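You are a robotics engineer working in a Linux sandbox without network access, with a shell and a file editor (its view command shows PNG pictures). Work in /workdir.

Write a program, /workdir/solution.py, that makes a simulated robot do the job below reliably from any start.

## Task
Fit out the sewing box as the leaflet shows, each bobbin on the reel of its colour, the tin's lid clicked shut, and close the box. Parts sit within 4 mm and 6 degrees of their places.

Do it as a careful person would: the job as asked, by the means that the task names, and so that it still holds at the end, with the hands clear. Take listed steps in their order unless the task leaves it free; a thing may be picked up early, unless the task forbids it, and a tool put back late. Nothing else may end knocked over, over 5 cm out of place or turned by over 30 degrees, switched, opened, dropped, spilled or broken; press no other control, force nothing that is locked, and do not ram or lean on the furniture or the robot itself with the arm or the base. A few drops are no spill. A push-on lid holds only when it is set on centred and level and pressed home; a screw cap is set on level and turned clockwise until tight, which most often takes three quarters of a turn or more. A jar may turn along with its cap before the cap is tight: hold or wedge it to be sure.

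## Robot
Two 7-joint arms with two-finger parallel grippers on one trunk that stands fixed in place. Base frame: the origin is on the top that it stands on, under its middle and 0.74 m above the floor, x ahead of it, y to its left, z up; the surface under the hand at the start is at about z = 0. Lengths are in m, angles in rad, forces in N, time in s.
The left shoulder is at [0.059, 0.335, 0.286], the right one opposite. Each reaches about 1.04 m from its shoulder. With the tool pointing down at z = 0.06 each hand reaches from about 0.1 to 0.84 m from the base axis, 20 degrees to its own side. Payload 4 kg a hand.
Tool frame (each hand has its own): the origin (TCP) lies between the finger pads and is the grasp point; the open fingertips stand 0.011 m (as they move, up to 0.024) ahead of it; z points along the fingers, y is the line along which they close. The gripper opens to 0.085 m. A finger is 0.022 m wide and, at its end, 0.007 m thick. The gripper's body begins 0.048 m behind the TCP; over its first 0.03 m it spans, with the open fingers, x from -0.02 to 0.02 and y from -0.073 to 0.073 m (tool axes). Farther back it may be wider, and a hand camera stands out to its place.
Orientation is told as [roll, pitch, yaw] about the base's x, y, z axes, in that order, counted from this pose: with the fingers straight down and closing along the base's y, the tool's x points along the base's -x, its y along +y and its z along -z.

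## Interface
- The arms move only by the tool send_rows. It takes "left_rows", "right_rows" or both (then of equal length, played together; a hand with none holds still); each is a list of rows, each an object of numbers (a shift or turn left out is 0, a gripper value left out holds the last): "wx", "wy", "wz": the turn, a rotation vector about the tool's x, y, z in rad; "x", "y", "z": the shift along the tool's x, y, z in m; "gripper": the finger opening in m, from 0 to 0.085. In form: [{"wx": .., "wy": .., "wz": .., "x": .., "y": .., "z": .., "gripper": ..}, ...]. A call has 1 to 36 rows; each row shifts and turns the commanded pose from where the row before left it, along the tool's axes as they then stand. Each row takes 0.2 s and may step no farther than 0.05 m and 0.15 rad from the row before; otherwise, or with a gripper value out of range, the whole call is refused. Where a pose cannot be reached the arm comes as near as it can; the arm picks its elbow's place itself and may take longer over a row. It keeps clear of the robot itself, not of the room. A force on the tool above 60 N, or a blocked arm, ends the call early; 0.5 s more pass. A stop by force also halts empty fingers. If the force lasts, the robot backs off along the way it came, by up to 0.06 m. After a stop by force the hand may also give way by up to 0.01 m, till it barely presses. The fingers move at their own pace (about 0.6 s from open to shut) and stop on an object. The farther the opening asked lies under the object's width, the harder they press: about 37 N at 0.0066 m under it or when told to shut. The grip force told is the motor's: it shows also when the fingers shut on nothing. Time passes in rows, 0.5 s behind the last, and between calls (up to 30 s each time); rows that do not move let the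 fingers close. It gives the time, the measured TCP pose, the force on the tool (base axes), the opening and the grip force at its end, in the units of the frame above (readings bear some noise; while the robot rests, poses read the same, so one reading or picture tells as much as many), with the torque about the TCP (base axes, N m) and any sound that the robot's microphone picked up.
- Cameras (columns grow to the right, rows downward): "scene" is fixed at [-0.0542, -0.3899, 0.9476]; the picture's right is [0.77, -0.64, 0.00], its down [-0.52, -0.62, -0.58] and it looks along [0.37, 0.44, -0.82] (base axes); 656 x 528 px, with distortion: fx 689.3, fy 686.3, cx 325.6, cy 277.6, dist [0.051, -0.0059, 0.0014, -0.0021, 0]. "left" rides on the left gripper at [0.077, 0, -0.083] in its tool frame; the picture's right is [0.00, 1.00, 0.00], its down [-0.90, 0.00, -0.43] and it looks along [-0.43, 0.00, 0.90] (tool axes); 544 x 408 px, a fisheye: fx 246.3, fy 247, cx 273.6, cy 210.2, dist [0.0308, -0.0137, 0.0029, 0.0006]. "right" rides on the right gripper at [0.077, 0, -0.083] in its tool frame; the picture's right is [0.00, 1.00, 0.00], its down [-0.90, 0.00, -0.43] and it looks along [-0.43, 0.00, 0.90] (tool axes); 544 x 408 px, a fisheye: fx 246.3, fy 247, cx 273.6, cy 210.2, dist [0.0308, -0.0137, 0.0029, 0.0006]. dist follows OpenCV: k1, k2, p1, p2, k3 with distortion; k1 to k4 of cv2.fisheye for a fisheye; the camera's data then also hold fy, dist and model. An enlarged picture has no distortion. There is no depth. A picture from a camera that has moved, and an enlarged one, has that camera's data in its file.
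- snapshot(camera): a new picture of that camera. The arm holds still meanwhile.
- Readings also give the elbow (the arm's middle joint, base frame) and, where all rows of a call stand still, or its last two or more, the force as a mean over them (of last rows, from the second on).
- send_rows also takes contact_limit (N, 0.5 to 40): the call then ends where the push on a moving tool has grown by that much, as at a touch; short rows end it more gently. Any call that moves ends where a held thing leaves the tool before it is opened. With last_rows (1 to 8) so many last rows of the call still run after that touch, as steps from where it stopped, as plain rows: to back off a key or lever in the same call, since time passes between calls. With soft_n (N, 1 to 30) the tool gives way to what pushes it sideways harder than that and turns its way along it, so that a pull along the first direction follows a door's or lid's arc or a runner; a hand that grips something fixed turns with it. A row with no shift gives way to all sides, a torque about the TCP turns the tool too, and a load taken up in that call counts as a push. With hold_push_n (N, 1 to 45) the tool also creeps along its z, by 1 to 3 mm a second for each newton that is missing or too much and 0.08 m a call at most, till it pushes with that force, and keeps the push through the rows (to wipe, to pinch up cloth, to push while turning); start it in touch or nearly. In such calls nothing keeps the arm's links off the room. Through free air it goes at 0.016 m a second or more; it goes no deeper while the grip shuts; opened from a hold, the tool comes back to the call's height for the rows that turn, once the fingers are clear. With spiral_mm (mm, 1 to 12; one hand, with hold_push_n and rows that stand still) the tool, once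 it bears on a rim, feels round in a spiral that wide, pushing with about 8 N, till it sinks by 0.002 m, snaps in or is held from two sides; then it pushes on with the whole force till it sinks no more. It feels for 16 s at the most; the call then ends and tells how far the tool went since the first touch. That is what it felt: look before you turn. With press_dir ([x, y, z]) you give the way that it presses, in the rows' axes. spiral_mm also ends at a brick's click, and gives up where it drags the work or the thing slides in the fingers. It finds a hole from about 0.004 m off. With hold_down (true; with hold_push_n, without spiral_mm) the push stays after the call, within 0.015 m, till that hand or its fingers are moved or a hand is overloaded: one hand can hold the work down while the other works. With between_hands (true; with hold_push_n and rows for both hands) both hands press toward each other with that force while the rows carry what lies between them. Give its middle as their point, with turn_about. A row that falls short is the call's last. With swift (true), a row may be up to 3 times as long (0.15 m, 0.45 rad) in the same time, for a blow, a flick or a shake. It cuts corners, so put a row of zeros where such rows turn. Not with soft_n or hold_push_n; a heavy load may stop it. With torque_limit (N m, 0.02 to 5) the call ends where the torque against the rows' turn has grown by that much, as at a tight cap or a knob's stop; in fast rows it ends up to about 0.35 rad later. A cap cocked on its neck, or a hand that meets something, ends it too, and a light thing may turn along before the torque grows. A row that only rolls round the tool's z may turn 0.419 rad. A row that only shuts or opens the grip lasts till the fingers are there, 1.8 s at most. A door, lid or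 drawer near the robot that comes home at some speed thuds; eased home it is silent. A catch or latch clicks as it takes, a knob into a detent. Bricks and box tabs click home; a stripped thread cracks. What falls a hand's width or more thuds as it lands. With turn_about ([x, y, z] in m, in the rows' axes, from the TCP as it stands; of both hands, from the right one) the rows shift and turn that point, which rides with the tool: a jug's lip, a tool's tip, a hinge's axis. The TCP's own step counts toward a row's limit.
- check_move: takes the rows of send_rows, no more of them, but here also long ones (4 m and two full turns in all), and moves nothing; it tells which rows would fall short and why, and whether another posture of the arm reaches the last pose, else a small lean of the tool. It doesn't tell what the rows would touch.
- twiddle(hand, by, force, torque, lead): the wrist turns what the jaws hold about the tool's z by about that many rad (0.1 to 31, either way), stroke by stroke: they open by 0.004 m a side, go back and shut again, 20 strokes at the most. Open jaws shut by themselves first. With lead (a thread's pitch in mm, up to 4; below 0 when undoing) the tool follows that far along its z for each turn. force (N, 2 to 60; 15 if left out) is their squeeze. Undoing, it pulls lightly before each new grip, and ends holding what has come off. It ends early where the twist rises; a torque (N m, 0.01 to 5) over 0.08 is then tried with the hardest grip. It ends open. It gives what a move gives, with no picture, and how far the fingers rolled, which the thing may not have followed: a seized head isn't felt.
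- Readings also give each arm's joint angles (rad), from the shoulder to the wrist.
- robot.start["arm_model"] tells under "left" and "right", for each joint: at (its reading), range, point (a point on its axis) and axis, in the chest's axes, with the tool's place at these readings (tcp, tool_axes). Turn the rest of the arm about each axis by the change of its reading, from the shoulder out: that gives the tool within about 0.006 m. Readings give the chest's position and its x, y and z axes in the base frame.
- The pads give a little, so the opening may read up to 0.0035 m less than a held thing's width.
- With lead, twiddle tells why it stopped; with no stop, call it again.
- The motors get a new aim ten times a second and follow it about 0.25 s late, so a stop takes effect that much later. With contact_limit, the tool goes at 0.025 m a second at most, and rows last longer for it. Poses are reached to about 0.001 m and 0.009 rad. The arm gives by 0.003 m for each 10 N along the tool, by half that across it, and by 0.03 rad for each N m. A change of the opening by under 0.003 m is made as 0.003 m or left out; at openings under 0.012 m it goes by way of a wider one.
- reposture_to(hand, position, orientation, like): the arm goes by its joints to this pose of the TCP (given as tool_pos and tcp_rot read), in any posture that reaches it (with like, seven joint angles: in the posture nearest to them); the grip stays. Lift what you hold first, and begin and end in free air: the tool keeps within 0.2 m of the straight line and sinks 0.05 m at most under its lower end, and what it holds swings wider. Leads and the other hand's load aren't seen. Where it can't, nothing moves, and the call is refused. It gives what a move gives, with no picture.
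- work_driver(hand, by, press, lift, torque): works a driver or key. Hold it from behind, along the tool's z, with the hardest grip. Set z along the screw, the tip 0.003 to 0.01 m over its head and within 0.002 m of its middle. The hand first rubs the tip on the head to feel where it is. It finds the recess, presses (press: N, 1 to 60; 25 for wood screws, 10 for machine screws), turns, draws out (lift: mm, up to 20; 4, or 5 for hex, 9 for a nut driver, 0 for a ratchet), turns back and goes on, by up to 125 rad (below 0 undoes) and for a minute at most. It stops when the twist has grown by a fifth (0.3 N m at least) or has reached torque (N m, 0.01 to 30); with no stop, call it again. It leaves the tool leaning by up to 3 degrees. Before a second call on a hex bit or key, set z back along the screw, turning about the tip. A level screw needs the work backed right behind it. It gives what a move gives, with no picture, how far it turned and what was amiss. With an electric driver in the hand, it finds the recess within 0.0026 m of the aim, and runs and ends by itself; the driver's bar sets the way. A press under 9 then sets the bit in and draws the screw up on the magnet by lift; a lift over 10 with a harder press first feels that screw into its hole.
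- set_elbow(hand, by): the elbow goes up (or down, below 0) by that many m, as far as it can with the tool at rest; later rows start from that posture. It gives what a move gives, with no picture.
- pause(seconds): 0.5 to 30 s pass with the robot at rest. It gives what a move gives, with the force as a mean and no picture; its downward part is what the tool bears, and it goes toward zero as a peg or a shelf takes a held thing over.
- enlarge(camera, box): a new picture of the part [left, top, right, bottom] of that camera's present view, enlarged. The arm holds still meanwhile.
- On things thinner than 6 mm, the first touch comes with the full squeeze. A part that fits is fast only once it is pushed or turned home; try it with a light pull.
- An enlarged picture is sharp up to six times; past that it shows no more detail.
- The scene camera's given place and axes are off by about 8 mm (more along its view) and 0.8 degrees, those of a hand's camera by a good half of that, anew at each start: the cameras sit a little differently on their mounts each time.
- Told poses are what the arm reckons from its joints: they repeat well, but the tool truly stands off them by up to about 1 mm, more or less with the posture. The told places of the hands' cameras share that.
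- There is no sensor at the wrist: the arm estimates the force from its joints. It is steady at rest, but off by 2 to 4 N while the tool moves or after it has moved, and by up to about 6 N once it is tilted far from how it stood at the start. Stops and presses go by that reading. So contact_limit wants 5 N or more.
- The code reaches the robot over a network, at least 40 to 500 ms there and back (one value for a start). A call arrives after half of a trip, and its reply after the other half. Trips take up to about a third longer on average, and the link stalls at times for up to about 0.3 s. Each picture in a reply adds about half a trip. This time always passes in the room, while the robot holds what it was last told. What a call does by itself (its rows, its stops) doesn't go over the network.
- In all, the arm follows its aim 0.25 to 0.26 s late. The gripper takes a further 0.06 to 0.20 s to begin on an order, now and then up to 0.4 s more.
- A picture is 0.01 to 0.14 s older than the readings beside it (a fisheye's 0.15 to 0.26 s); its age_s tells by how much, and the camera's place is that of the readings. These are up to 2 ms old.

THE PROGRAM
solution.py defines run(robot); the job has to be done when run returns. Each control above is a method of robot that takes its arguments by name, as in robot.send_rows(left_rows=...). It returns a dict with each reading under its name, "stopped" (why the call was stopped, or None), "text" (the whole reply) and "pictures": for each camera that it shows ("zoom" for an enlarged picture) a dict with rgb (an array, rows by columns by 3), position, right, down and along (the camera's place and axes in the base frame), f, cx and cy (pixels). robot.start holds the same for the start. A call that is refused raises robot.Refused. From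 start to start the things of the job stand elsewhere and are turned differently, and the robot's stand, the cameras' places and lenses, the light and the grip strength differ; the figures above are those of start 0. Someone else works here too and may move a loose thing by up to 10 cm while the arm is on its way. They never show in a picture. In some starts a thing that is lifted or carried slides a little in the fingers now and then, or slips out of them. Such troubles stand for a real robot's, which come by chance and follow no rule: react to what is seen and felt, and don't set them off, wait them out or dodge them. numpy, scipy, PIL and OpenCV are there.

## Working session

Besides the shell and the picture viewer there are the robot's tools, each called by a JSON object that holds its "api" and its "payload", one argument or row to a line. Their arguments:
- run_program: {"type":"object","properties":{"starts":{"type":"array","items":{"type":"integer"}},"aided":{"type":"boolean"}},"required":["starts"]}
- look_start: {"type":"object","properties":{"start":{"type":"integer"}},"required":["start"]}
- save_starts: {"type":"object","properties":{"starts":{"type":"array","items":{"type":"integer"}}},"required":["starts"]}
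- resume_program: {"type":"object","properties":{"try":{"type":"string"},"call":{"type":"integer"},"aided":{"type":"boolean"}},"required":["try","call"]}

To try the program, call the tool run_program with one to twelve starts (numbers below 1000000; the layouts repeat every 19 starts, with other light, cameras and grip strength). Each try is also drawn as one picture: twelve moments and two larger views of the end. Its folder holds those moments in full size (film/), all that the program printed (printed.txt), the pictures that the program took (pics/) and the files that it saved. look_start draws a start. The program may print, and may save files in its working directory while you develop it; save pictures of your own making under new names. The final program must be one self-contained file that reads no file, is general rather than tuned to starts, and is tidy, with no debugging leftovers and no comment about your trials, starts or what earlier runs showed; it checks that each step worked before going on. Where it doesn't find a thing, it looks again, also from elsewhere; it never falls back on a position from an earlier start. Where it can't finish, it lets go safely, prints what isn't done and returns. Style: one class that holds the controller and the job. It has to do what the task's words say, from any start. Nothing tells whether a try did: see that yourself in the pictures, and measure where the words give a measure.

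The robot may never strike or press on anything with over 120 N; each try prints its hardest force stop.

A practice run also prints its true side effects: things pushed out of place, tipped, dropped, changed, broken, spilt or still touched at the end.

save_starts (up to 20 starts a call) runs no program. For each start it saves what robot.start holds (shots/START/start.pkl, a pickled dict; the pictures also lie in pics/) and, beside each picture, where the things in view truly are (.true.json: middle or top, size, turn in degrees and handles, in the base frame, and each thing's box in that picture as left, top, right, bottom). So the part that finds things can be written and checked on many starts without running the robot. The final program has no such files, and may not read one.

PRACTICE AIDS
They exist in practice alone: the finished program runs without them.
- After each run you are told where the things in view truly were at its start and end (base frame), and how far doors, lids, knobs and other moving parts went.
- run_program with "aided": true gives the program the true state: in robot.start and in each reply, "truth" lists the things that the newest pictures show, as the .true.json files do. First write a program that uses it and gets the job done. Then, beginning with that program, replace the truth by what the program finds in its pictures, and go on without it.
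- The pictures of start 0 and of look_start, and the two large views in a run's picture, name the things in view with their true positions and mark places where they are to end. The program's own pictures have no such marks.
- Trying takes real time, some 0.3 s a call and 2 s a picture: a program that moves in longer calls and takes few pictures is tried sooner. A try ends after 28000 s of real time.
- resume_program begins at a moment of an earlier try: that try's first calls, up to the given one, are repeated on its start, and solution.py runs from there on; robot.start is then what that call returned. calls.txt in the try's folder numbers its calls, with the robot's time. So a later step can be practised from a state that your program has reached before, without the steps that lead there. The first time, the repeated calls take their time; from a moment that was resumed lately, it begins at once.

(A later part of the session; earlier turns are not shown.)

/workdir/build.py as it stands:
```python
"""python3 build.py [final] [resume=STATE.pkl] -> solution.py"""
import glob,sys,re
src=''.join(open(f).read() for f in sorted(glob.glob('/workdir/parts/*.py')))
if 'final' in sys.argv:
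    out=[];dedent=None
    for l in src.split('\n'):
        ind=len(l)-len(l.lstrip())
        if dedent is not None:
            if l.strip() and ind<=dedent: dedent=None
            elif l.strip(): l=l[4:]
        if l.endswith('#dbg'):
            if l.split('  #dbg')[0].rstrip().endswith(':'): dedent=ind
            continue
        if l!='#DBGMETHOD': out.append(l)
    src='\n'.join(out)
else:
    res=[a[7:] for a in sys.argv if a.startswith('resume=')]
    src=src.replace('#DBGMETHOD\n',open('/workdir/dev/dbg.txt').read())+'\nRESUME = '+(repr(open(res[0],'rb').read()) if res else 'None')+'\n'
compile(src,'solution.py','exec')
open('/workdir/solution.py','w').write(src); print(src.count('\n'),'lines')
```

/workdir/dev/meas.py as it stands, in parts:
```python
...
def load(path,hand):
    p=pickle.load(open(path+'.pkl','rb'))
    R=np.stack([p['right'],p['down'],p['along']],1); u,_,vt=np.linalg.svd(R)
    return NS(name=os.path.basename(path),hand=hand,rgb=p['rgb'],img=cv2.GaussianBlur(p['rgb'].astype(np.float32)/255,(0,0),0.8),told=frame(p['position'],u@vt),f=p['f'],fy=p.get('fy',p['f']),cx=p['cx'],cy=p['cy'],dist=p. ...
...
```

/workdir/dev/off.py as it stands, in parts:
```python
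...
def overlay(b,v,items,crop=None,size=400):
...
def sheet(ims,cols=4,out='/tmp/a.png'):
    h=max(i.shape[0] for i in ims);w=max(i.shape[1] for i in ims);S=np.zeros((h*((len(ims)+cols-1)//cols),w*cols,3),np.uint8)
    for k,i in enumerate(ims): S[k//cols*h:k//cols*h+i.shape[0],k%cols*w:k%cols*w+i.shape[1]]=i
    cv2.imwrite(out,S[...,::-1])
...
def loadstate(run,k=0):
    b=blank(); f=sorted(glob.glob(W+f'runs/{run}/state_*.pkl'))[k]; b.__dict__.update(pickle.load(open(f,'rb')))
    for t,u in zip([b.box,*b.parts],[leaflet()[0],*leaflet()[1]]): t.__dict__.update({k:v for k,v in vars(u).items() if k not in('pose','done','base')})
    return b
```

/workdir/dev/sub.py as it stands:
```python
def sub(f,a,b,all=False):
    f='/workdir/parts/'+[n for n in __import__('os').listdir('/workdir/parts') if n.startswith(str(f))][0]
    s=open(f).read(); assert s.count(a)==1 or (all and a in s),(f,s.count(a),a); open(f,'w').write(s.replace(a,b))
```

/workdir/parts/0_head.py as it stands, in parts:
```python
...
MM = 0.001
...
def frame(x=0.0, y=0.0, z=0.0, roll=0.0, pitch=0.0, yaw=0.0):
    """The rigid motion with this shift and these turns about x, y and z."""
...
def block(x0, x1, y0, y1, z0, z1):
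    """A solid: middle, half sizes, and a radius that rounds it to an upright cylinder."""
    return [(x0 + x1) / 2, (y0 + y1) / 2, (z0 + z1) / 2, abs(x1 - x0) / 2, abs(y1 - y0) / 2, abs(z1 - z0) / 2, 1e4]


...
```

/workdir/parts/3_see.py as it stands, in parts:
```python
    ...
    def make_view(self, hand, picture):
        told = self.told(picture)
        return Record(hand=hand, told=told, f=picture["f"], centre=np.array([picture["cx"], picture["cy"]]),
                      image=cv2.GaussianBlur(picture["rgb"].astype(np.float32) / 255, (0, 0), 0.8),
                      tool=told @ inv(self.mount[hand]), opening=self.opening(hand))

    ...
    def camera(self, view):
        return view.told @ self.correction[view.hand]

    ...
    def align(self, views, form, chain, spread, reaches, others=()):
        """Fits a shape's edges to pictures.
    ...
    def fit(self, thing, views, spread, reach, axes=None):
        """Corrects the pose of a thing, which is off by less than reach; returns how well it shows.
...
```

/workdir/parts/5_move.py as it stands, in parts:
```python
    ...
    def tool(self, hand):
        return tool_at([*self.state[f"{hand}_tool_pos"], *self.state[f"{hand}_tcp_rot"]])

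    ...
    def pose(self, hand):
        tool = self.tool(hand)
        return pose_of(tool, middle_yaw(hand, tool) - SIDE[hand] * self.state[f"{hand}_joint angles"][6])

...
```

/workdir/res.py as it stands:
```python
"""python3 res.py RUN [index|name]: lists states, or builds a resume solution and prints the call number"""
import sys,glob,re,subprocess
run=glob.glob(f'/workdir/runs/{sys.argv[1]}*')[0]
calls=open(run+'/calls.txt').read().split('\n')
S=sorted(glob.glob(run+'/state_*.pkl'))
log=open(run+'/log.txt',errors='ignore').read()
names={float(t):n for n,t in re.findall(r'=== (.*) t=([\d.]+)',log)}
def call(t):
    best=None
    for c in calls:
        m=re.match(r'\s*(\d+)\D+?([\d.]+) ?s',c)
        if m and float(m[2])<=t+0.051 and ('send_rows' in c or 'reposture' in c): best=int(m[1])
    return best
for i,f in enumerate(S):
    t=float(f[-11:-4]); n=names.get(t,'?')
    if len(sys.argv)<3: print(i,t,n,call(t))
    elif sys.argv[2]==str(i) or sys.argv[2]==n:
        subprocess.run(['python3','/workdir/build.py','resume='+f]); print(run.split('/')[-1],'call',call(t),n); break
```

View /tmp/b.png

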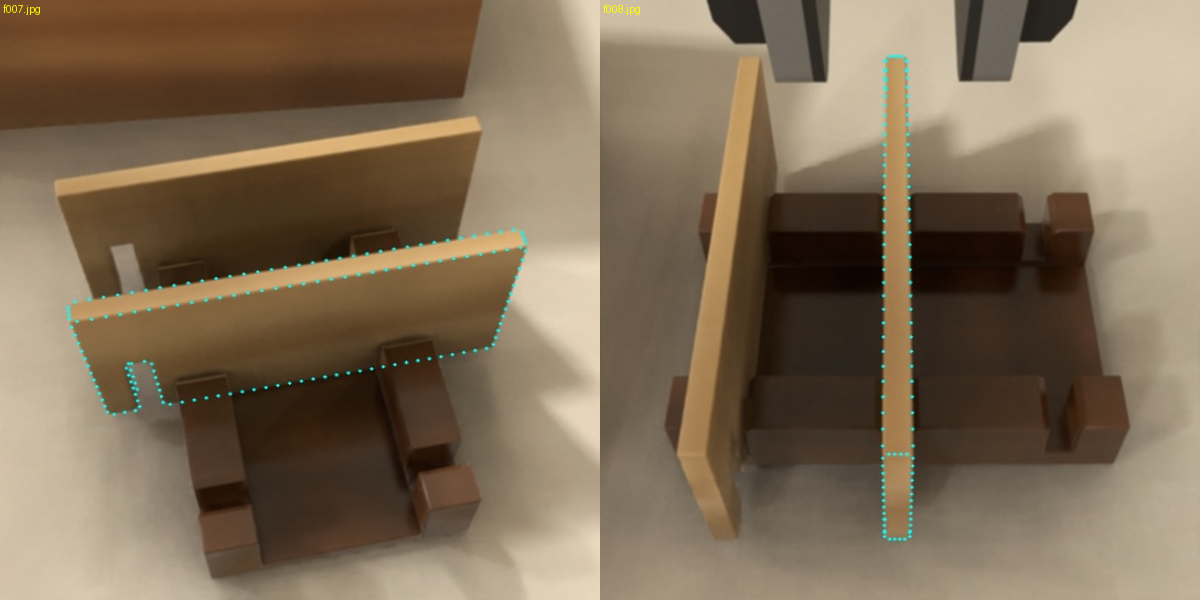

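View /workdir/runs/013_start2/film.png

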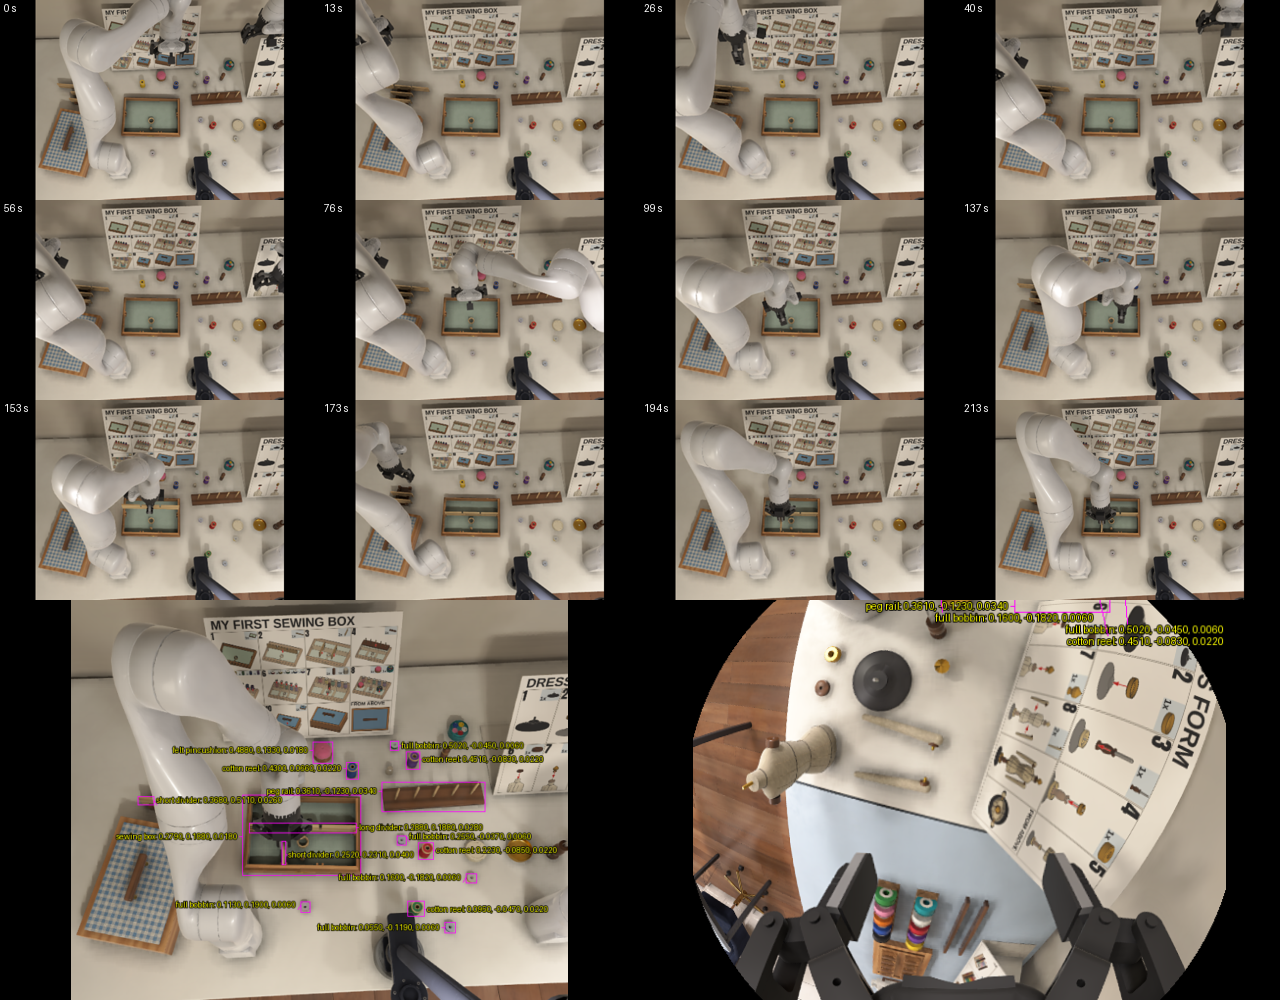

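```bash
cd /workdir && for r in runs/008_start0 runs/009_start0 runs/011_start0 runs/012_start0 runs/013_start1 runs/013_start3 runs/013_start4 runs/013_start2; do echo "--- $r"; grep -a "===\| lower \|TROUBLE\|placed" $r/log.txt | awk '/===/{printf "\n%s %s %s:", $2,$3,$4; next} {gsub(/ +/," "); printf "%s;", $0}' | sed 's/lower//g; s/t=[0-9.]*//; s/\[ /[/g' | cut -c1-230; echo; done
```

```text
--- runs/008_start0


--- runs/009_start0

right short divider:  0.033 [0.6 -0.4 34. 2.4 -0.4 -2.3];  0.004 [-0.7 0.6 17.6 2.4 -0.4 -2.3];

--- runs/011_start0

--- runs/012_start0

right short divider:  [-0. 0.4 0.3 -0.8 1.2 3.6];
peg rail :  [0.4 0.3 0.8 -1.2 -1.8 -2.6];
red reel :  [0.8 -0.5 0. -1.2 0.2 1.8];
yellow reel :  [1.1 -0. 0.4 -0.8 -2.9 -0.1];
green reel :  [0.7 0.1 0. 1.8 -0.8 -1.6];
blue reel :  [0.3 -0.5 0.3 3.1 1.8 -0.9];
purple reel :

--- runs/013_start1

long divider : TROUBLE the long divider has slipped out of the fingers;
after slip :
left short divider:  [-0.4 -0.3 -0.2 -4. -0. 2. ]; placed [0.4 -0.7 0. ];
right short divider:  [0.3 0.4 -0. 0. 0. 3.7]; placed [-0.3 0.2 0. ];
peg rail :  [0.9 -0.6 0.5 2. 2. 1.6]; placed [0.8 0. 0. ];
red reel :  [1.2 -0.3 1.6 2. 1. -2.4]; placed [1.1 -0.3 0. ];
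yellow reel :  [0.1 -0.6 1.3 -1. -2. 3.8]; placed [0.3 -0.3 0. ];
green reel :  [-0.5 0.1 1.5 3. 0. -4. ]; placed [-1. 1.6 0. ];
blue reel :  [-0.2 0.1 1.5 -0. -2. -3.4]; placed [-0.7 0.4 0. ];
purple reel :  [0.8 -0.7 0.7 1. 2. -4.1]; placed [0.4 -0.8 0. ];
red bobbin :  [0.5 -0.2 1.5 3. 1. 5.4]; placed [-1.2 0.2 0. ];
yellow bobbin :  [-0.4 -0.5 1.8 1. 2. 1.2]; placed [-0.9 -0.9 0. ];
green bobbin : TROUBLE the green bobbin has slipped out of the fingers;
after slip :
blue bobbin :  [-0. -0.5 0.8 0. 0. 1.8]; placed [-0.3 -0.4 0. ];
purple bobbin :  [0.3 0.2 1.3 2. 0. -2.2]; placed [-0.9 0.9 0. ];
needle case :

--- runs/013_start3

long divider :  [0.3 0.1 1. -2. -2. -0.3]; placed [0.6 -0.2 0. ];
left short divider:  [-0.7 -0.2 -0.3 -1. 0. 4.4]; placed [0.4 -0. 0. ];
right short divider:  [-0.2 -0.2 -0.1 -2. 0. -2. ]; placed [0. 0.1 0. ];
peg rail :  [-0.6 0.1 0.2 -1. 3. -3.1]; placed [-0.4 0.2 0. ];
red reel : TROUBLE the grip on the red reel has failed;

--- runs/013_start4

long divider :  [0.1 -0.2 -0.1 2. 2. 2.9]; placed [0.3 -0.2 0. ];
left short divider:  [-0.2 0.5 0.9 1. 2. -1.7]; placed [0. -0.1 0. ];
right short divider:  [-0.2 0.3 5.4 2. -6. 0.6];  [0.1 0.2 5.1 2. -10. -1.4];  [-0.1 -0.4 5.1 7. 4. 10.6];  [-0.1 -0.4 5.1 7. 4. 10.6]; TROUBLE the right short divider doesn't go home;

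--- runs/013_start2

long divider :  [0.1 0.1 -0.2 1. 4. -2.8]; placed [0.5 1. 0. ];
left short divider:  [0.3 -0.3 16.9 0. -1. 1.4];  [-0.7 -0.2 13.7 0. 1. 1.4];  [-2. -0.4 7.5 0. 1. -0.6];  [-1.9 -0.3 7.1 0. 1. -0.6]; TROUBLE the left short divider doesn't go home;
```

```bash
cd /workdir && grep -a -B4 "TROUBLE" runs/013_start1/log.txt | cut -c1-330; echo; tail -8 runs/012_start0/log.txt | cut -c1-300; echo; sed -n '/=== red reel/,$p' runs/013_start3/log.txt | cut -c1-220 | head -40; tail -5 runs/013_start3/log.txt | cut -c1-400
```

```text
   [147.7] l 12 {'contac': 7} [ 0.4566  0.4722  0.0492 -0.004   0.      5.1072] F [1.3, 1.7, 2.3] w 0.0168  
   [149.2] l 2  [ 0.4567  0.4722  0.0493 -0.002   0.      5.1072] F [1.6, 1.7, 2.3] w 0.005  
  fit#2 long divider [-0.1  0.8  0.   0.   0.   0.9] [0.79] at [456.2 473.1   6. ] -67.43
   [150.9] l 8  [ 0.4561  0.4722  0.1113 -0.002   0.      5.1072] F [-2.8, 2.3, 0.4] w 0.0 STOP row 5 (left hand): the held thing left the tool 
  TROUBLE the long divider has slipped out of the fingers
--
   [482.3] l 2  [ 0.1334 -0.2246  0.0269 -0.002   0.      3.1452] F [-1.9, 1.5, 2.6] w 0.0205  
  fit#67 green bobbin [-0.5 -0.5  0.   0.   0.   0. ] [0.53] at [ 133.2 -225.2    0. ] -30.0
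   [484.8] l 8  [ 0.1328 -0.225   0.1168 -0.002   0.      3.1452] F [-0.8, 0.5, 0.5] w 0.0205  
   [486.4] l 13  [ 0.2125 -0.0632  0.1222  0.007   0.002   2.726 ] F [-1.0, 0.8, 0.9] w 0.0 STOP row 5 (left hand): the held thing left the tool heard: thud
  TROUBLE the green bobbin has slipped out of the fingers

   [436.0] r 4  [ 0.4296  0.1081  0.1211  0.     -0.005  -3.9272] F [1.6, 0.5, -0.9] w 0.0376  
  fit#53 purple reel [ 0.3 -0.8] [0.65] at [428.4 108.8   0. ] -225.0
   [437.5] r 3  [ 0.4283  0.1086  0.0963 -0.002  -0.003  -3.9252] F [0.7, 2.7, -1.0] w 0.0376  
   [440.5] r 12 {'contac': 7} [ 0.4284  0.1088  0.0409 -0.002  -0.003  -3.9272] F [2.4, 0.9, -0.2] w 0.0376  
   [441.9] r 2  [ 0.4284  0.1088  0.0409 -0.002  -0.003  -3.9252] F [2.3, 0.9, -0.2] w 0.0256  
  fit#54 purple reel [-0.2  0.3  0.   0.   0.   0. ] [0.66] at [428.8 108.7   0. ] -225.0
   [444.4] r 8  [ 0.4285  0.1086  0.1316  0.     -0.003  -3.9272] F [-0.9, 0.4, -0.7] w 0.0256  
   [446.5] r 20  [ 0.3884  0.1039  0.1379 -0.002   0.     -2.934 ] F [3.7, 1.0, -0.1] w 0.0 STOP row 9 (right hand): the held thing left the tool 

=== red reel t=261.0 real=315
  plan red reel right [0.113 0.163 0.042 0.    0.    0.   ] [ 0.334  0.276  0.056  0.     0.    -1.31 ] 2.33 0.0055
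  routes 1 1
  check right right hand would fall short: row 8, 9, 10 (row 8: the arm would meet the other arm; short by 0.103 m and 0.541 rad; no clear posture reaches the last pose from here; it does with the tool turned by [0.07, -
  plan red reel right [ 0.113  0.163  0.042  0.     0.    -4.451] [ 0.334  0.276  0.056  0.     0.    -4.714] 2.33 0.007
  routes 1 1
  check right right hand would fall short: row 8, 9, 10 (row 8: the arm would meet the other arm; short by 0.099 m and 0.105 rad; no clear posture reaches the last pose from here; it does with the tool turned by [0.0, -0
  plan red reel right [0.113 0.163 0.042 0.    0.    0.   ] [ 0.334  0.276  0.056  0.     0.    -1.048] 2.35 0.0053
  routes 1 1
  check right right hand would fall short: row 8, 9, 10 (row 8: the arm would meet the other arm; short by 0.102 m and 0.436 rad; no clear posture reaches the last pose from here; it does with the tool turned by [-0.07, 
  plan red reel right [0.113 0.163 0.042 0.    0.    0.262] [ 0.334  0.276  0.056  0.     0.    -1.31 ] 2.35 0.0055
  routes 1 1
  check right right hand would fall short: row 8, 9, 10 (row 8: the arm would meet the other arm; short by 0.102 m and 0.646 rad; no clear posture reaches the last pose from here; it does with the tool turned by [0.07, -
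  plan red reel right [ 0.113  0.163  0.042  0.     0.    -4.451] [ 0.334  0.276  0.056  0.     0.    -4.452] 2.35 0.0055
  routes 1 1
  check right right hand would fall short: row 8, 9, 10 (row 8: the arm would meet the other arm; short by 0.099 m and 0.0 rad; no clear posture reaches the last pose from here; it does with the tool turned by [0.07, -0.
  plan red reel right [0.113 0.163 0.042 0.    0.    0.262] [ 0.334  0.276  0.056  0.     0.    -1.048] 2.37 0.0053
  routes 1 1
  check right right hand would fall short: row 8, 9, 10 (row 8: the arm would meet the other arm; short by 0.103 m and 0.541 rad; no clear posture reaches the last pose from here; it does with the tool turned by [-0.07, 
  plan red reel right [0.113 0.163 0.042 0.    0.    0.524] [ 0.334  0.276  0.056  0.     0.    -1.31 ] 2.37 0.0055
  routes 1 1
  check right right hand would fall short: row 8, 9, 10 (row 8: the arm would meet the other arm; short by 0.098 m and 0.733 rad; no clear posture reaches the last pose from here; it does with the tool turned by [0.07, -
  plan red reel right [0.113 0.163 0.042 0.    0.    0.   ] [ 0.334  0.276  0.056  0.     0.    -2.096] 2.38 0.0054
  routes 1 1
  check right right hand would fall short: row 8, 9, 10, 11 (row 8: the arm would meet the other arm; short by 0.019 m and 0.157 rad; no clear posture reaches the last pose from here; it does with the tool turned by [0.0
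  plan red reel right [ 0.112  0.163  0.044  0.     0.25  -0.524] [ 0.334  0.276  0.058  0.     0.25  -1.572] 1.81 0.007
  routes 1 1
  check right right hand would fall short: row 7, 8, 9, 10 (row 7: the arm would meet the other arm; short by 0.02 m and 0.087 rad; no clear posture reaches the last pose from here; it does with the tool turned by [0.0, 
  plan red reel right [ 0.112  0.163  0.044  0.     0.25  -0.262] [ 0.334  0.276  0.058  0.     0.25  -1.572] 1.81 0.007
  routes 1 1
  check right right hand would fall short: row 7, 8, 9, 10 (row 7: the arm would meet the other arm; short by 0.048 m and 0.279 rad; no clear posture reaches the last pose from here; it does with the tool turned by [0.0,
  plan red reel right [ 0.112  0.163  0.044  0.     0.25  -0.785] [ 0.334  0.276  0.058  0.     0.25  -1.572] 1.83 0.007
  routes 1 1
  check right right hand would fall short: row 7, 8, 9 (row 7: the arm would meet the other arm; short by 0.122 m and 0.401 rad; no clear posture reaches the last pose from here; it does with the tool turned by [0.0, 0.5
  plan red reel right [ 0.112  0.163  0.044  0.     0.25  -0.524] [ 0.334  0.276  0.058  0.     0.25  -1.31 ] 1.83 0.0065
  routes 1 1
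  check right right hand would fall short: row 7, 8, 9 (row 7: the arm would meet the other arm; short by 0.151 m and 0.506 rad; no clear posture reaches the last pose from here; it does with the tool turned by [0.262, 0
  plan red reel right [ 0.112  0.163  0.044  0.     0.25  -0.262] [ 0.334  0.276  0.058  0.     0.25  -1.31 ] 1.84 0.0065
  routes 1 1
  check right right hand would fall short: row 7, 8, 9, 10 (row 7: the arm would meet the other arm; short by 0.05 m and 0.227 rad; no clear posture reaches the last pose from here; it does with the tool turned by [0.262
   [313.0] l 13  [ 0.4499  0.2198  0.3498  0.002  -0.002   0.103 ] F [-1.1, 0.8, -2.2] w 0.0848  
   [315.4] l 7  [ 0.2502  0.1     0.3502 -0.003   0.      0.004 ] F [0.0, 0.2, 0.3] w 0.0848  
   [318.9] l 12  [0.3501 0.5209 0.3485 0.     0.005  1.199 ] F [-1.1, -1.1, -0.6] w 0.0848  
   [321.8] r 11  [ 0.4796 -0.1993  0.349   0.      0.004  -0.101 ] F [0.3, 1.0, 0.2] w 0.0852  
   [323.8] r 9  [ 0.4804 -0.0611  0.3498  0.002  -0.002  -0.059 ] F [1.3, 1.5, 0.8] w 0.0852  right hand out of reach, approached as far as the arm can: row 4 (row 4: joint 1 at its end (1 is at the shoulder); short by 0.012 m and 0.017 rad)
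```

```bash
cd /workdir && sed -n '/=== red reel/,$p' runs/013_start3/log.txt | grep -a -v "plan \|routes\|check right\|sweep" | cut -c1-220 | head -14; ls runs/013_start3/f0* | tail -3; ls runs/013_start3/pics | tail -30 | head -8; tail -3 runs/013_start3/calls.txt | cut -c1-200
```

```text
=== red reel t=261.0 real=315
   [276.6] l 14  [0.3497 0.5202 0.3501 0.003  0.002  1.202 ] F [-1.0, -0.4, -0.2] w 0.014  
   [282.5] r 26  [ 0.112   0.1626  0.1205 -0.002   0.002  -4.4492] F [1.8, 0.7, -0.1] w 0.0376  
  fit#27 red reel [-0.3  0.3] [0.79] at [112.7 163.    0. ] -90.0
   [284.0] r 3  [ 0.1126  0.162   0.0964 -0.002   0.003  -4.4472] F [0.3, 0.0, 0.9] w 0.0376  
   [287.0] r 12 {'contac': 7} [ 0.1126  0.1621  0.0409 -0.002   0.003  -4.4472] F [1.2, 0.6, 0.3] w 0.0376  
   [288.4] r 2  [ 0.1125  0.1622  0.041  -0.002   0.003  -4.4472] F [1.5, 0.5, 0.2] w 0.0  
  TROUBLE the grip on the red reel has failed
   [289.5] l 2  [0.3497 0.52   0.3501 0.003  0.002  1.202 ] F [-1.2, 0.0, -0.4] w 0.014  
   [291.1] r 5  [ 0.1126  0.1619  0.2001 -0.002   0.002  -4.4472] F [1.5, -0.2, 0.5] w 0.0  
   [297.1] r 26  [ 0.2995 -0.551   0.3497  0.001   0.002  -1.302 ] F [0.9, 1.5, -0.2] w 0.0  
   [298.8] l 5  [0.4508 0.4993 0.3491 0.004  0.004  0.799 ] F [-0.5, 0.7, 0.6] w 0.0848  
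   [302.2] l 12  [ 0.3293  0.5604  0.3501 -0.004   0.      2.197 ] F [0.5, -0.5, -1.9] w 0.0848  
   [305.3] l 10  [ 0.2801  0.2491  0.3498 -0.002   0.002   3.3022] F [-0.3, 1.0, -0.3] w 0.0848  
runs/013_start3/f025.jpg
runs/013_start3/f026.jpg
runs/013_start3/f027.jpg
205_zoom.json
205_zoom.png
214_zoom.json
214_zoom.png
215_zoom.json
215_zoom.png
218_zoom.json
218_zoom.png
205 321.9 s enlarge
206 322.1 s enlarge
207 323.8 s send_rows
```

```bash
cd /workdir && sed -n '/=== needle case/,$p' runs/013_start1/log.txt | cut -c1-200 | awk 'NR<60' | grep -a -v "routes\|check" | head -50; sed -n '/=== needle case/,$p' runs/013_start1/log.txt | tail -22 | cut -c1-200; python3 res.py 013_start1 | tail -5
```

```text
=== needle case t=559.3 real=540
  plan needle case right [ 0.49  -0.051  0.048  0.     0.    -1.571] [ 0.264  0.184  0.056  0.     0.    -1.831] 0.69 0.012
  plan needle case right [ 0.49  -0.051  0.048  0.     0.    -1.571] [ 0.264  0.184  0.056  0.     0.    -2.093] 0.7 0.012
  plan needle case right [ 0.49  -0.051  0.048  0.     0.    -2.094] [ 0.264  0.184  0.056  0.     0.    -2.093] 0.7 0.012
  plan needle case right [ 0.49  -0.051  0.048  0.     0.    -2.094] [ 0.264  0.184  0.056  0.     0.    -2.355] 0.71 0.012
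  plan needle case right [ 0.49  -0.051  0.048  0.     0.    -1.571] [ 0.264  0.184  0.056  0.     0.    -2.355] 0.71 0.012
  plan needle case right [ 0.49  -0.051  0.048  0.     0.    -2.094] [ 0.264  0.184  0.056  0.     0.    -1.831] 0.71 0.012
  plan needle case right [ 0.49  -0.051  0.048  0.     0.    -2.094] [ 0.264  0.184  0.056  0.     0.    -3.14 ] 0.74 0.012
  plan needle case right [ 0.49  -0.051  0.048  0.     0.    -1.571] [ 0.264  0.184  0.056  0.     0.    -3.14 ] 0.74 0.012
  plan needle case right [ 0.49  -0.051  0.048  0.     0.    -1.571] [0.264 0.184 0.056 0.    0.    0.001] 0.74 0.012
  plan needle case right [ 0.49  -0.051  0.048  0.     0.    -3.665] [ 0.264  0.184  0.056  0.     0.    -3.926] 0.77 0.012
  plan needle case right [ 0.49  -0.051  0.048  0.     0.    -2.094] [ 0.264  0.184  0.056  0.     0.    -3.926] 0.77 0.012
  plan needle case right [ 0.49  -0.051  0.048  0.     0.    -1.571] [ 0.264  0.184  0.056  0.     0.    -3.926] 0.77 0.012
  plan needle case right [ 0.49  -0.051  0.048  0.     0.    -3.927] [ 0.264  0.184  0.056  0.     0.    -3.926] 0.77 0.012
  plan needle case right [ 0.49  -0.051  0.048  0.     0.    -3.665] [ 0.264  0.184  0.056  0.     0.    -3.14 ] 0.78 0.012
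  plan needle case right [ 0.49  -0.051  0.048  0.     0.    -2.094] [0.264 0.184 0.056 0.    0.    0.001] 0.78 0.012
  plan needle case right [ 0.49  -0.051  0.048  0.     0.    -4.189] [ 0.264  0.184  0.056  0.     0.    -3.926] 0.79 0.012
  plan needle case right [ 0.49  -0.051  0.048  0.     0.    -3.927] [ 0.264  0.184  0.056  0.     0.    -3.14 ] 0.8 0.012
  plan needle case right [ 0.49  -0.051  0.048  0.     0.    -3.665] [ 0.264  0.184  0.056  0.     0.    -2.355] 0.81 0.012
  plan needle case right [ 0.49  -0.051  0.048  0.     0.    -4.189] [ 0.264  0.184  0.056  0.     0.    -3.14 ] 0.82 0.012
  plan needle case right [ 0.49  -0.051  0.048  0.     0.    -3.665] [ 0.264  0.184  0.056  0.     0.    -2.093] 0.82 0.012
  check right right hand would fall short: row 3, 4, 5, 6, 7, 8, 9, 10 (row 3: the arm would meet the other arm; short by 0.105 m and 0.559 rad; another posture of the arm reaches the last pose)
  plan needle case right [ 0.341 -0.04   0.048  0.     0.    -3.142] [0.264 0.184 0.056 0.    0.    0.001] 0.87 0.012
  routes 1 1
  check right right hand would fall short: row 2, 3, 4, 5, 6, 7, 8, 9, 10, 11 (row 2: the arm would meet the other arm; short by 0.105 m and 0.349 rad; another posture of the arm reaches the last pose
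  plan needle case right [ 0.341 -0.04   0.048  0.     0.    -4.189] [ 0.264  0.184  0.056  0.     0.    -2.093] 0.87 0.012
  routes 1 1
  check right right hand would fall short: row 3, 4, 5, 6, 7, 8, 9, 10, 11 (row 3: the arm would meet the other arm; short by 0.105 m and 0.559 rad; another posture of the arm reaches the last pose)
  plan needle case right [ 0.341 -0.04   0.048  0.     0.    -4.451] [ 0.264  0.184  0.056  0.     0.    -2.355] 0.88 0.012
  routes 1 1
  check right right hand would fall short: row 4, 5, 6, 7, 8, 9, 10, 11, 12 (row 4: the arm would meet the other arm; short by 0.105 m and 0.593 rad; another posture of the arm reaches the last pose)
  plan needle case right [ 0.341 -0.04   0.048  0.     0.    -4.189] [ 0.264  0.184  0.056  0.     0.    -1.831] 0.88 0.012
  routes 1 1
  check right right hand would fall short: row 3, 4, 5, 6, 7, 8, 9, 10, 11 (row 3: the arm would meet the other arm; short by 0.105 m and 0.559 rad; no clear posture reaches the last pose from here; i
  plan needle case right [ 0.341 -0.04   0.048  0.     0.    -4.451] [ 0.264  0.184  0.056  0.     0.    -2.093] 0.89 0.012
  routes 1 1
  check right right hand would fall short: row 4, 5, 6, 7, 8, 9, 10, 11, 12 (row 4: the arm would meet the other arm; short by 0.105 m and 0.593 rad; another posture of the arm reaches the last pose)
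  plan needle case right [ 0.341 -0.04   0.048  0.     0.    -3.403] [0.264 0.184 0.056 0.    0.    0.001] 0.89 0.012
  routes 1 1
  check right right hand would fall short: row 3, 4, 5, 6, 7, 8, 9, 10, 11, 12 (row 3: the arm would meet the other arm; short by 0.105 m and 0.401 rad; another posture of the arm reaches the last pos
  plan needle case right [ 0.341 -0.04   0.058  0.     0.    -3.142] [ 0.264  0.184  0.066  0.     0.    -3.14 ] 0.89 0.012
  routes 1 1
  check right right hand would fall short: row 2, 3, 4, 5, 6, 7, 8 (row 2: the arm would meet the other arm; short by 0.103 m and 0.332 rad; another posture of the arm reaches the last pose)
10 445.6 yellow bobbin 248
11 472.0 green bobbin 265
12 506.3 blue bobbin 287
13 531.7 purple bobbin 305
14 559.3 needle case 322
```

```bash
cd /workdir && cat dev/sub.py; grep -n "enlarge" runs/013_start4/calls.txt | tail -6; cat runs/013_start4/pics/$(ls runs/013_start4/pics | tail -2 | head -1) | head -c 700; ls runs/013_start4/pics | tail -12
```

```text
def sub(f,a,b,all=False):
    f='/workdir/parts/'+[n for n in __import__('os').listdir('/workdir/parts') if n.startswith(str(f))][0]
    s=open(f).read(); assert s.count(a)==1 or (all and a in s),(f,s.count(a),a); open(f,'w').write(s.replace(a,b))
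104:104 195.3 s enlarge
107:107 199.0 s enlarge
111:111 205.0 s enlarge
114:114 210.7 s enlarge
115:115 210.9 s enlarge
117:117 213.0 s enlarge
{"position": [0.3334, 0.1453, 0.1804], "right": [0.0073, -1.0, -0.0041], "down": [-0.9016, -0.0084, 0.4324], "along": [-0.4324, 0.0006, -0.9017], "f": 174.8, "cx": 374.7, "cy": 374.7, "age_s": 0.215}125_zoom.json
125_zoom.png
128_zoom.json
128_zoom.png
133_zoom.json
133_zoom.png
136_zoom.json
136_zoom.png
137_zoom.json
137_zoom.png
140_zoom.json
140_zoom.png
```

```bash
cd /workdir && for n in 128 133 136 137 140; do cat runs/013_start4/pics/${n}_zoom.json; echo; python3 -c "
from PIL import Image; print(Image.open('runs/013_start4/pics/${n}_zoom.png').size)"; done
```

```text
{"position": [0.436, 0.3363, 0.213], "right": [-0.982, -0.189, -0.0021], "down": [-0.1715, 0.8865, 0.4298], "along": [-0.0794, 0.4224, -0.9029], "f": 830.3, "cx": 285.8, "cy": 329.6, "age_s": 0.208}
(544, 544)
{"position": [0.4362, 0.3366, 0.1325], "right": [-0.9819, -0.1894, -0.0014], "down": [-0.1716, 0.8865, 0.4296], "along": [-0.08, 0.4222, -0.903], "f": 505.2, "cx": 293.6, "cy": 181.9, "age_s": 0.231}
(544, 544)
{"position": [0.3315, 0.1451, 0.2316], "right": [-0.0067, -1.0, 0.0013], "down": [-0.9007, 0.0066, 0.4343], "along": [-0.4343, 0.0017, -0.9007], "f": 510.8, "cx": 290.8, "cy": 178.6, "age_s": 0.227}
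(544, 544)
{"position": [0.3316, 0.1452, 0.2317], "right": [-0.0067, -1.0, 0.0013], "down": [-0.9008, 0.0065, 0.4341], "along": [-0.4341, 0.0017, -0.9008], "f": 278.6, "cx": 368.9, "cy": 409.5, "age_s": 0.211}
(544, 544)
{"position": [0.3334, 0.1453, 0.1804], "right": [0.0073, -1.0, -0.0041], "down": [-0.9016, -0.0084, 0.4324], "along": [-0.4324, 0.0006, -0.9017], "f": 174.8, "cx": 374.7, "cy": 374.7, "age_s": 0.215}
(544, 544)
```

```bash
cd /workdir && python3 - <<'E'
import sys; sys.path.insert(0,'dev')
from sub import sub
sub(0,"block(-19, 19, s * max(half - 8, 0), s * (half + 30), -48, tip - 34)","block(-19, 19, s * 0.8 * half, s * (half + 30), -48, tip - 34)")
E
cat >> dev/off.py <<'E'
def loadpic(b,run,n,hand,opening=0.085):
    from PIL import Image
    p=json.load(open(W+f'runs/{run}/pics/{n:03d}_zoom.json')); p['rgb']=np.array(Image.open(W+f'runs/{run}/pics/{n:03d}_zoom.png').convert('RGB'))
    p={k:(np.array(v) if isinstance(v,list) else v) for k,v in p.items()}
    v=b.make_view(hand,p); v.opening=opening; v.name=str(n); return v
E
cat > dev/t20.py <<'E'
exec(open('/workdir/dev/off.py').read())
np.set_printoptions(suppress=True,precision=2,linewidth=200)
b=loadstate('013_start4',2); t=b.parts[2]
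v1,v2=loadpic(b,'013_start4',133,'left',0.0047),loadpic(b,'013_start4',136,'left',0.0047)
print(v1.f,v1.centre)
t.pose=frame(0.4215,0.413,0.006,yaw=np.radians(-259.4+90))
print(b.fit(t,[v1],(0.001,0.001,0,0,0,0.01),0.002), t.pose[:3,3]*1000)
ims=[overlay(b,v1,[(t.shape,t.pose,[])],size=600)]
grip=inv(v1.tool)@t.pose; p0=v2.tool@grip
for s in range(-2,13):
    t.pose=frame(z=-s*MM)@p0
    print(s,b.align([v2],t.shape,lambda _,v:inv(b.camera(v))@t.pose,[0],[3])[1],end=' ')
t.pose=frame(z=-5*MM)@p0
b.dbg=lambda k,*a:print(a[3:])
b.fit(t,[v2],(0.001,0.0003,0.001,0.002,0.02,0.002),0.001,v2.tool)
ims.append(overlay(b,v2,[(t.shape,t.pose,[])],size=600)); sheet(ims,2)
E
python3 dev/t20.py
```

```text
505.2 [293.6 181.9]
0.7652576841373461 [421.41 413.05   6.  ]
-2 [0.49] -1 [0.49] 0 [0.51] 1 [0.54] 2 [0.56] 3 [0.59] 4 [0.59] 5 [0.61] 6 [0.62] 7 [0.56] 8 [0.53] 9 [0.49] 10 [0.46] 11 [0.44] 12 [0.41] (array([-0.5, -0.1,  0.5,  4.3, 15.4, -0.5]), array([0.81]))
```

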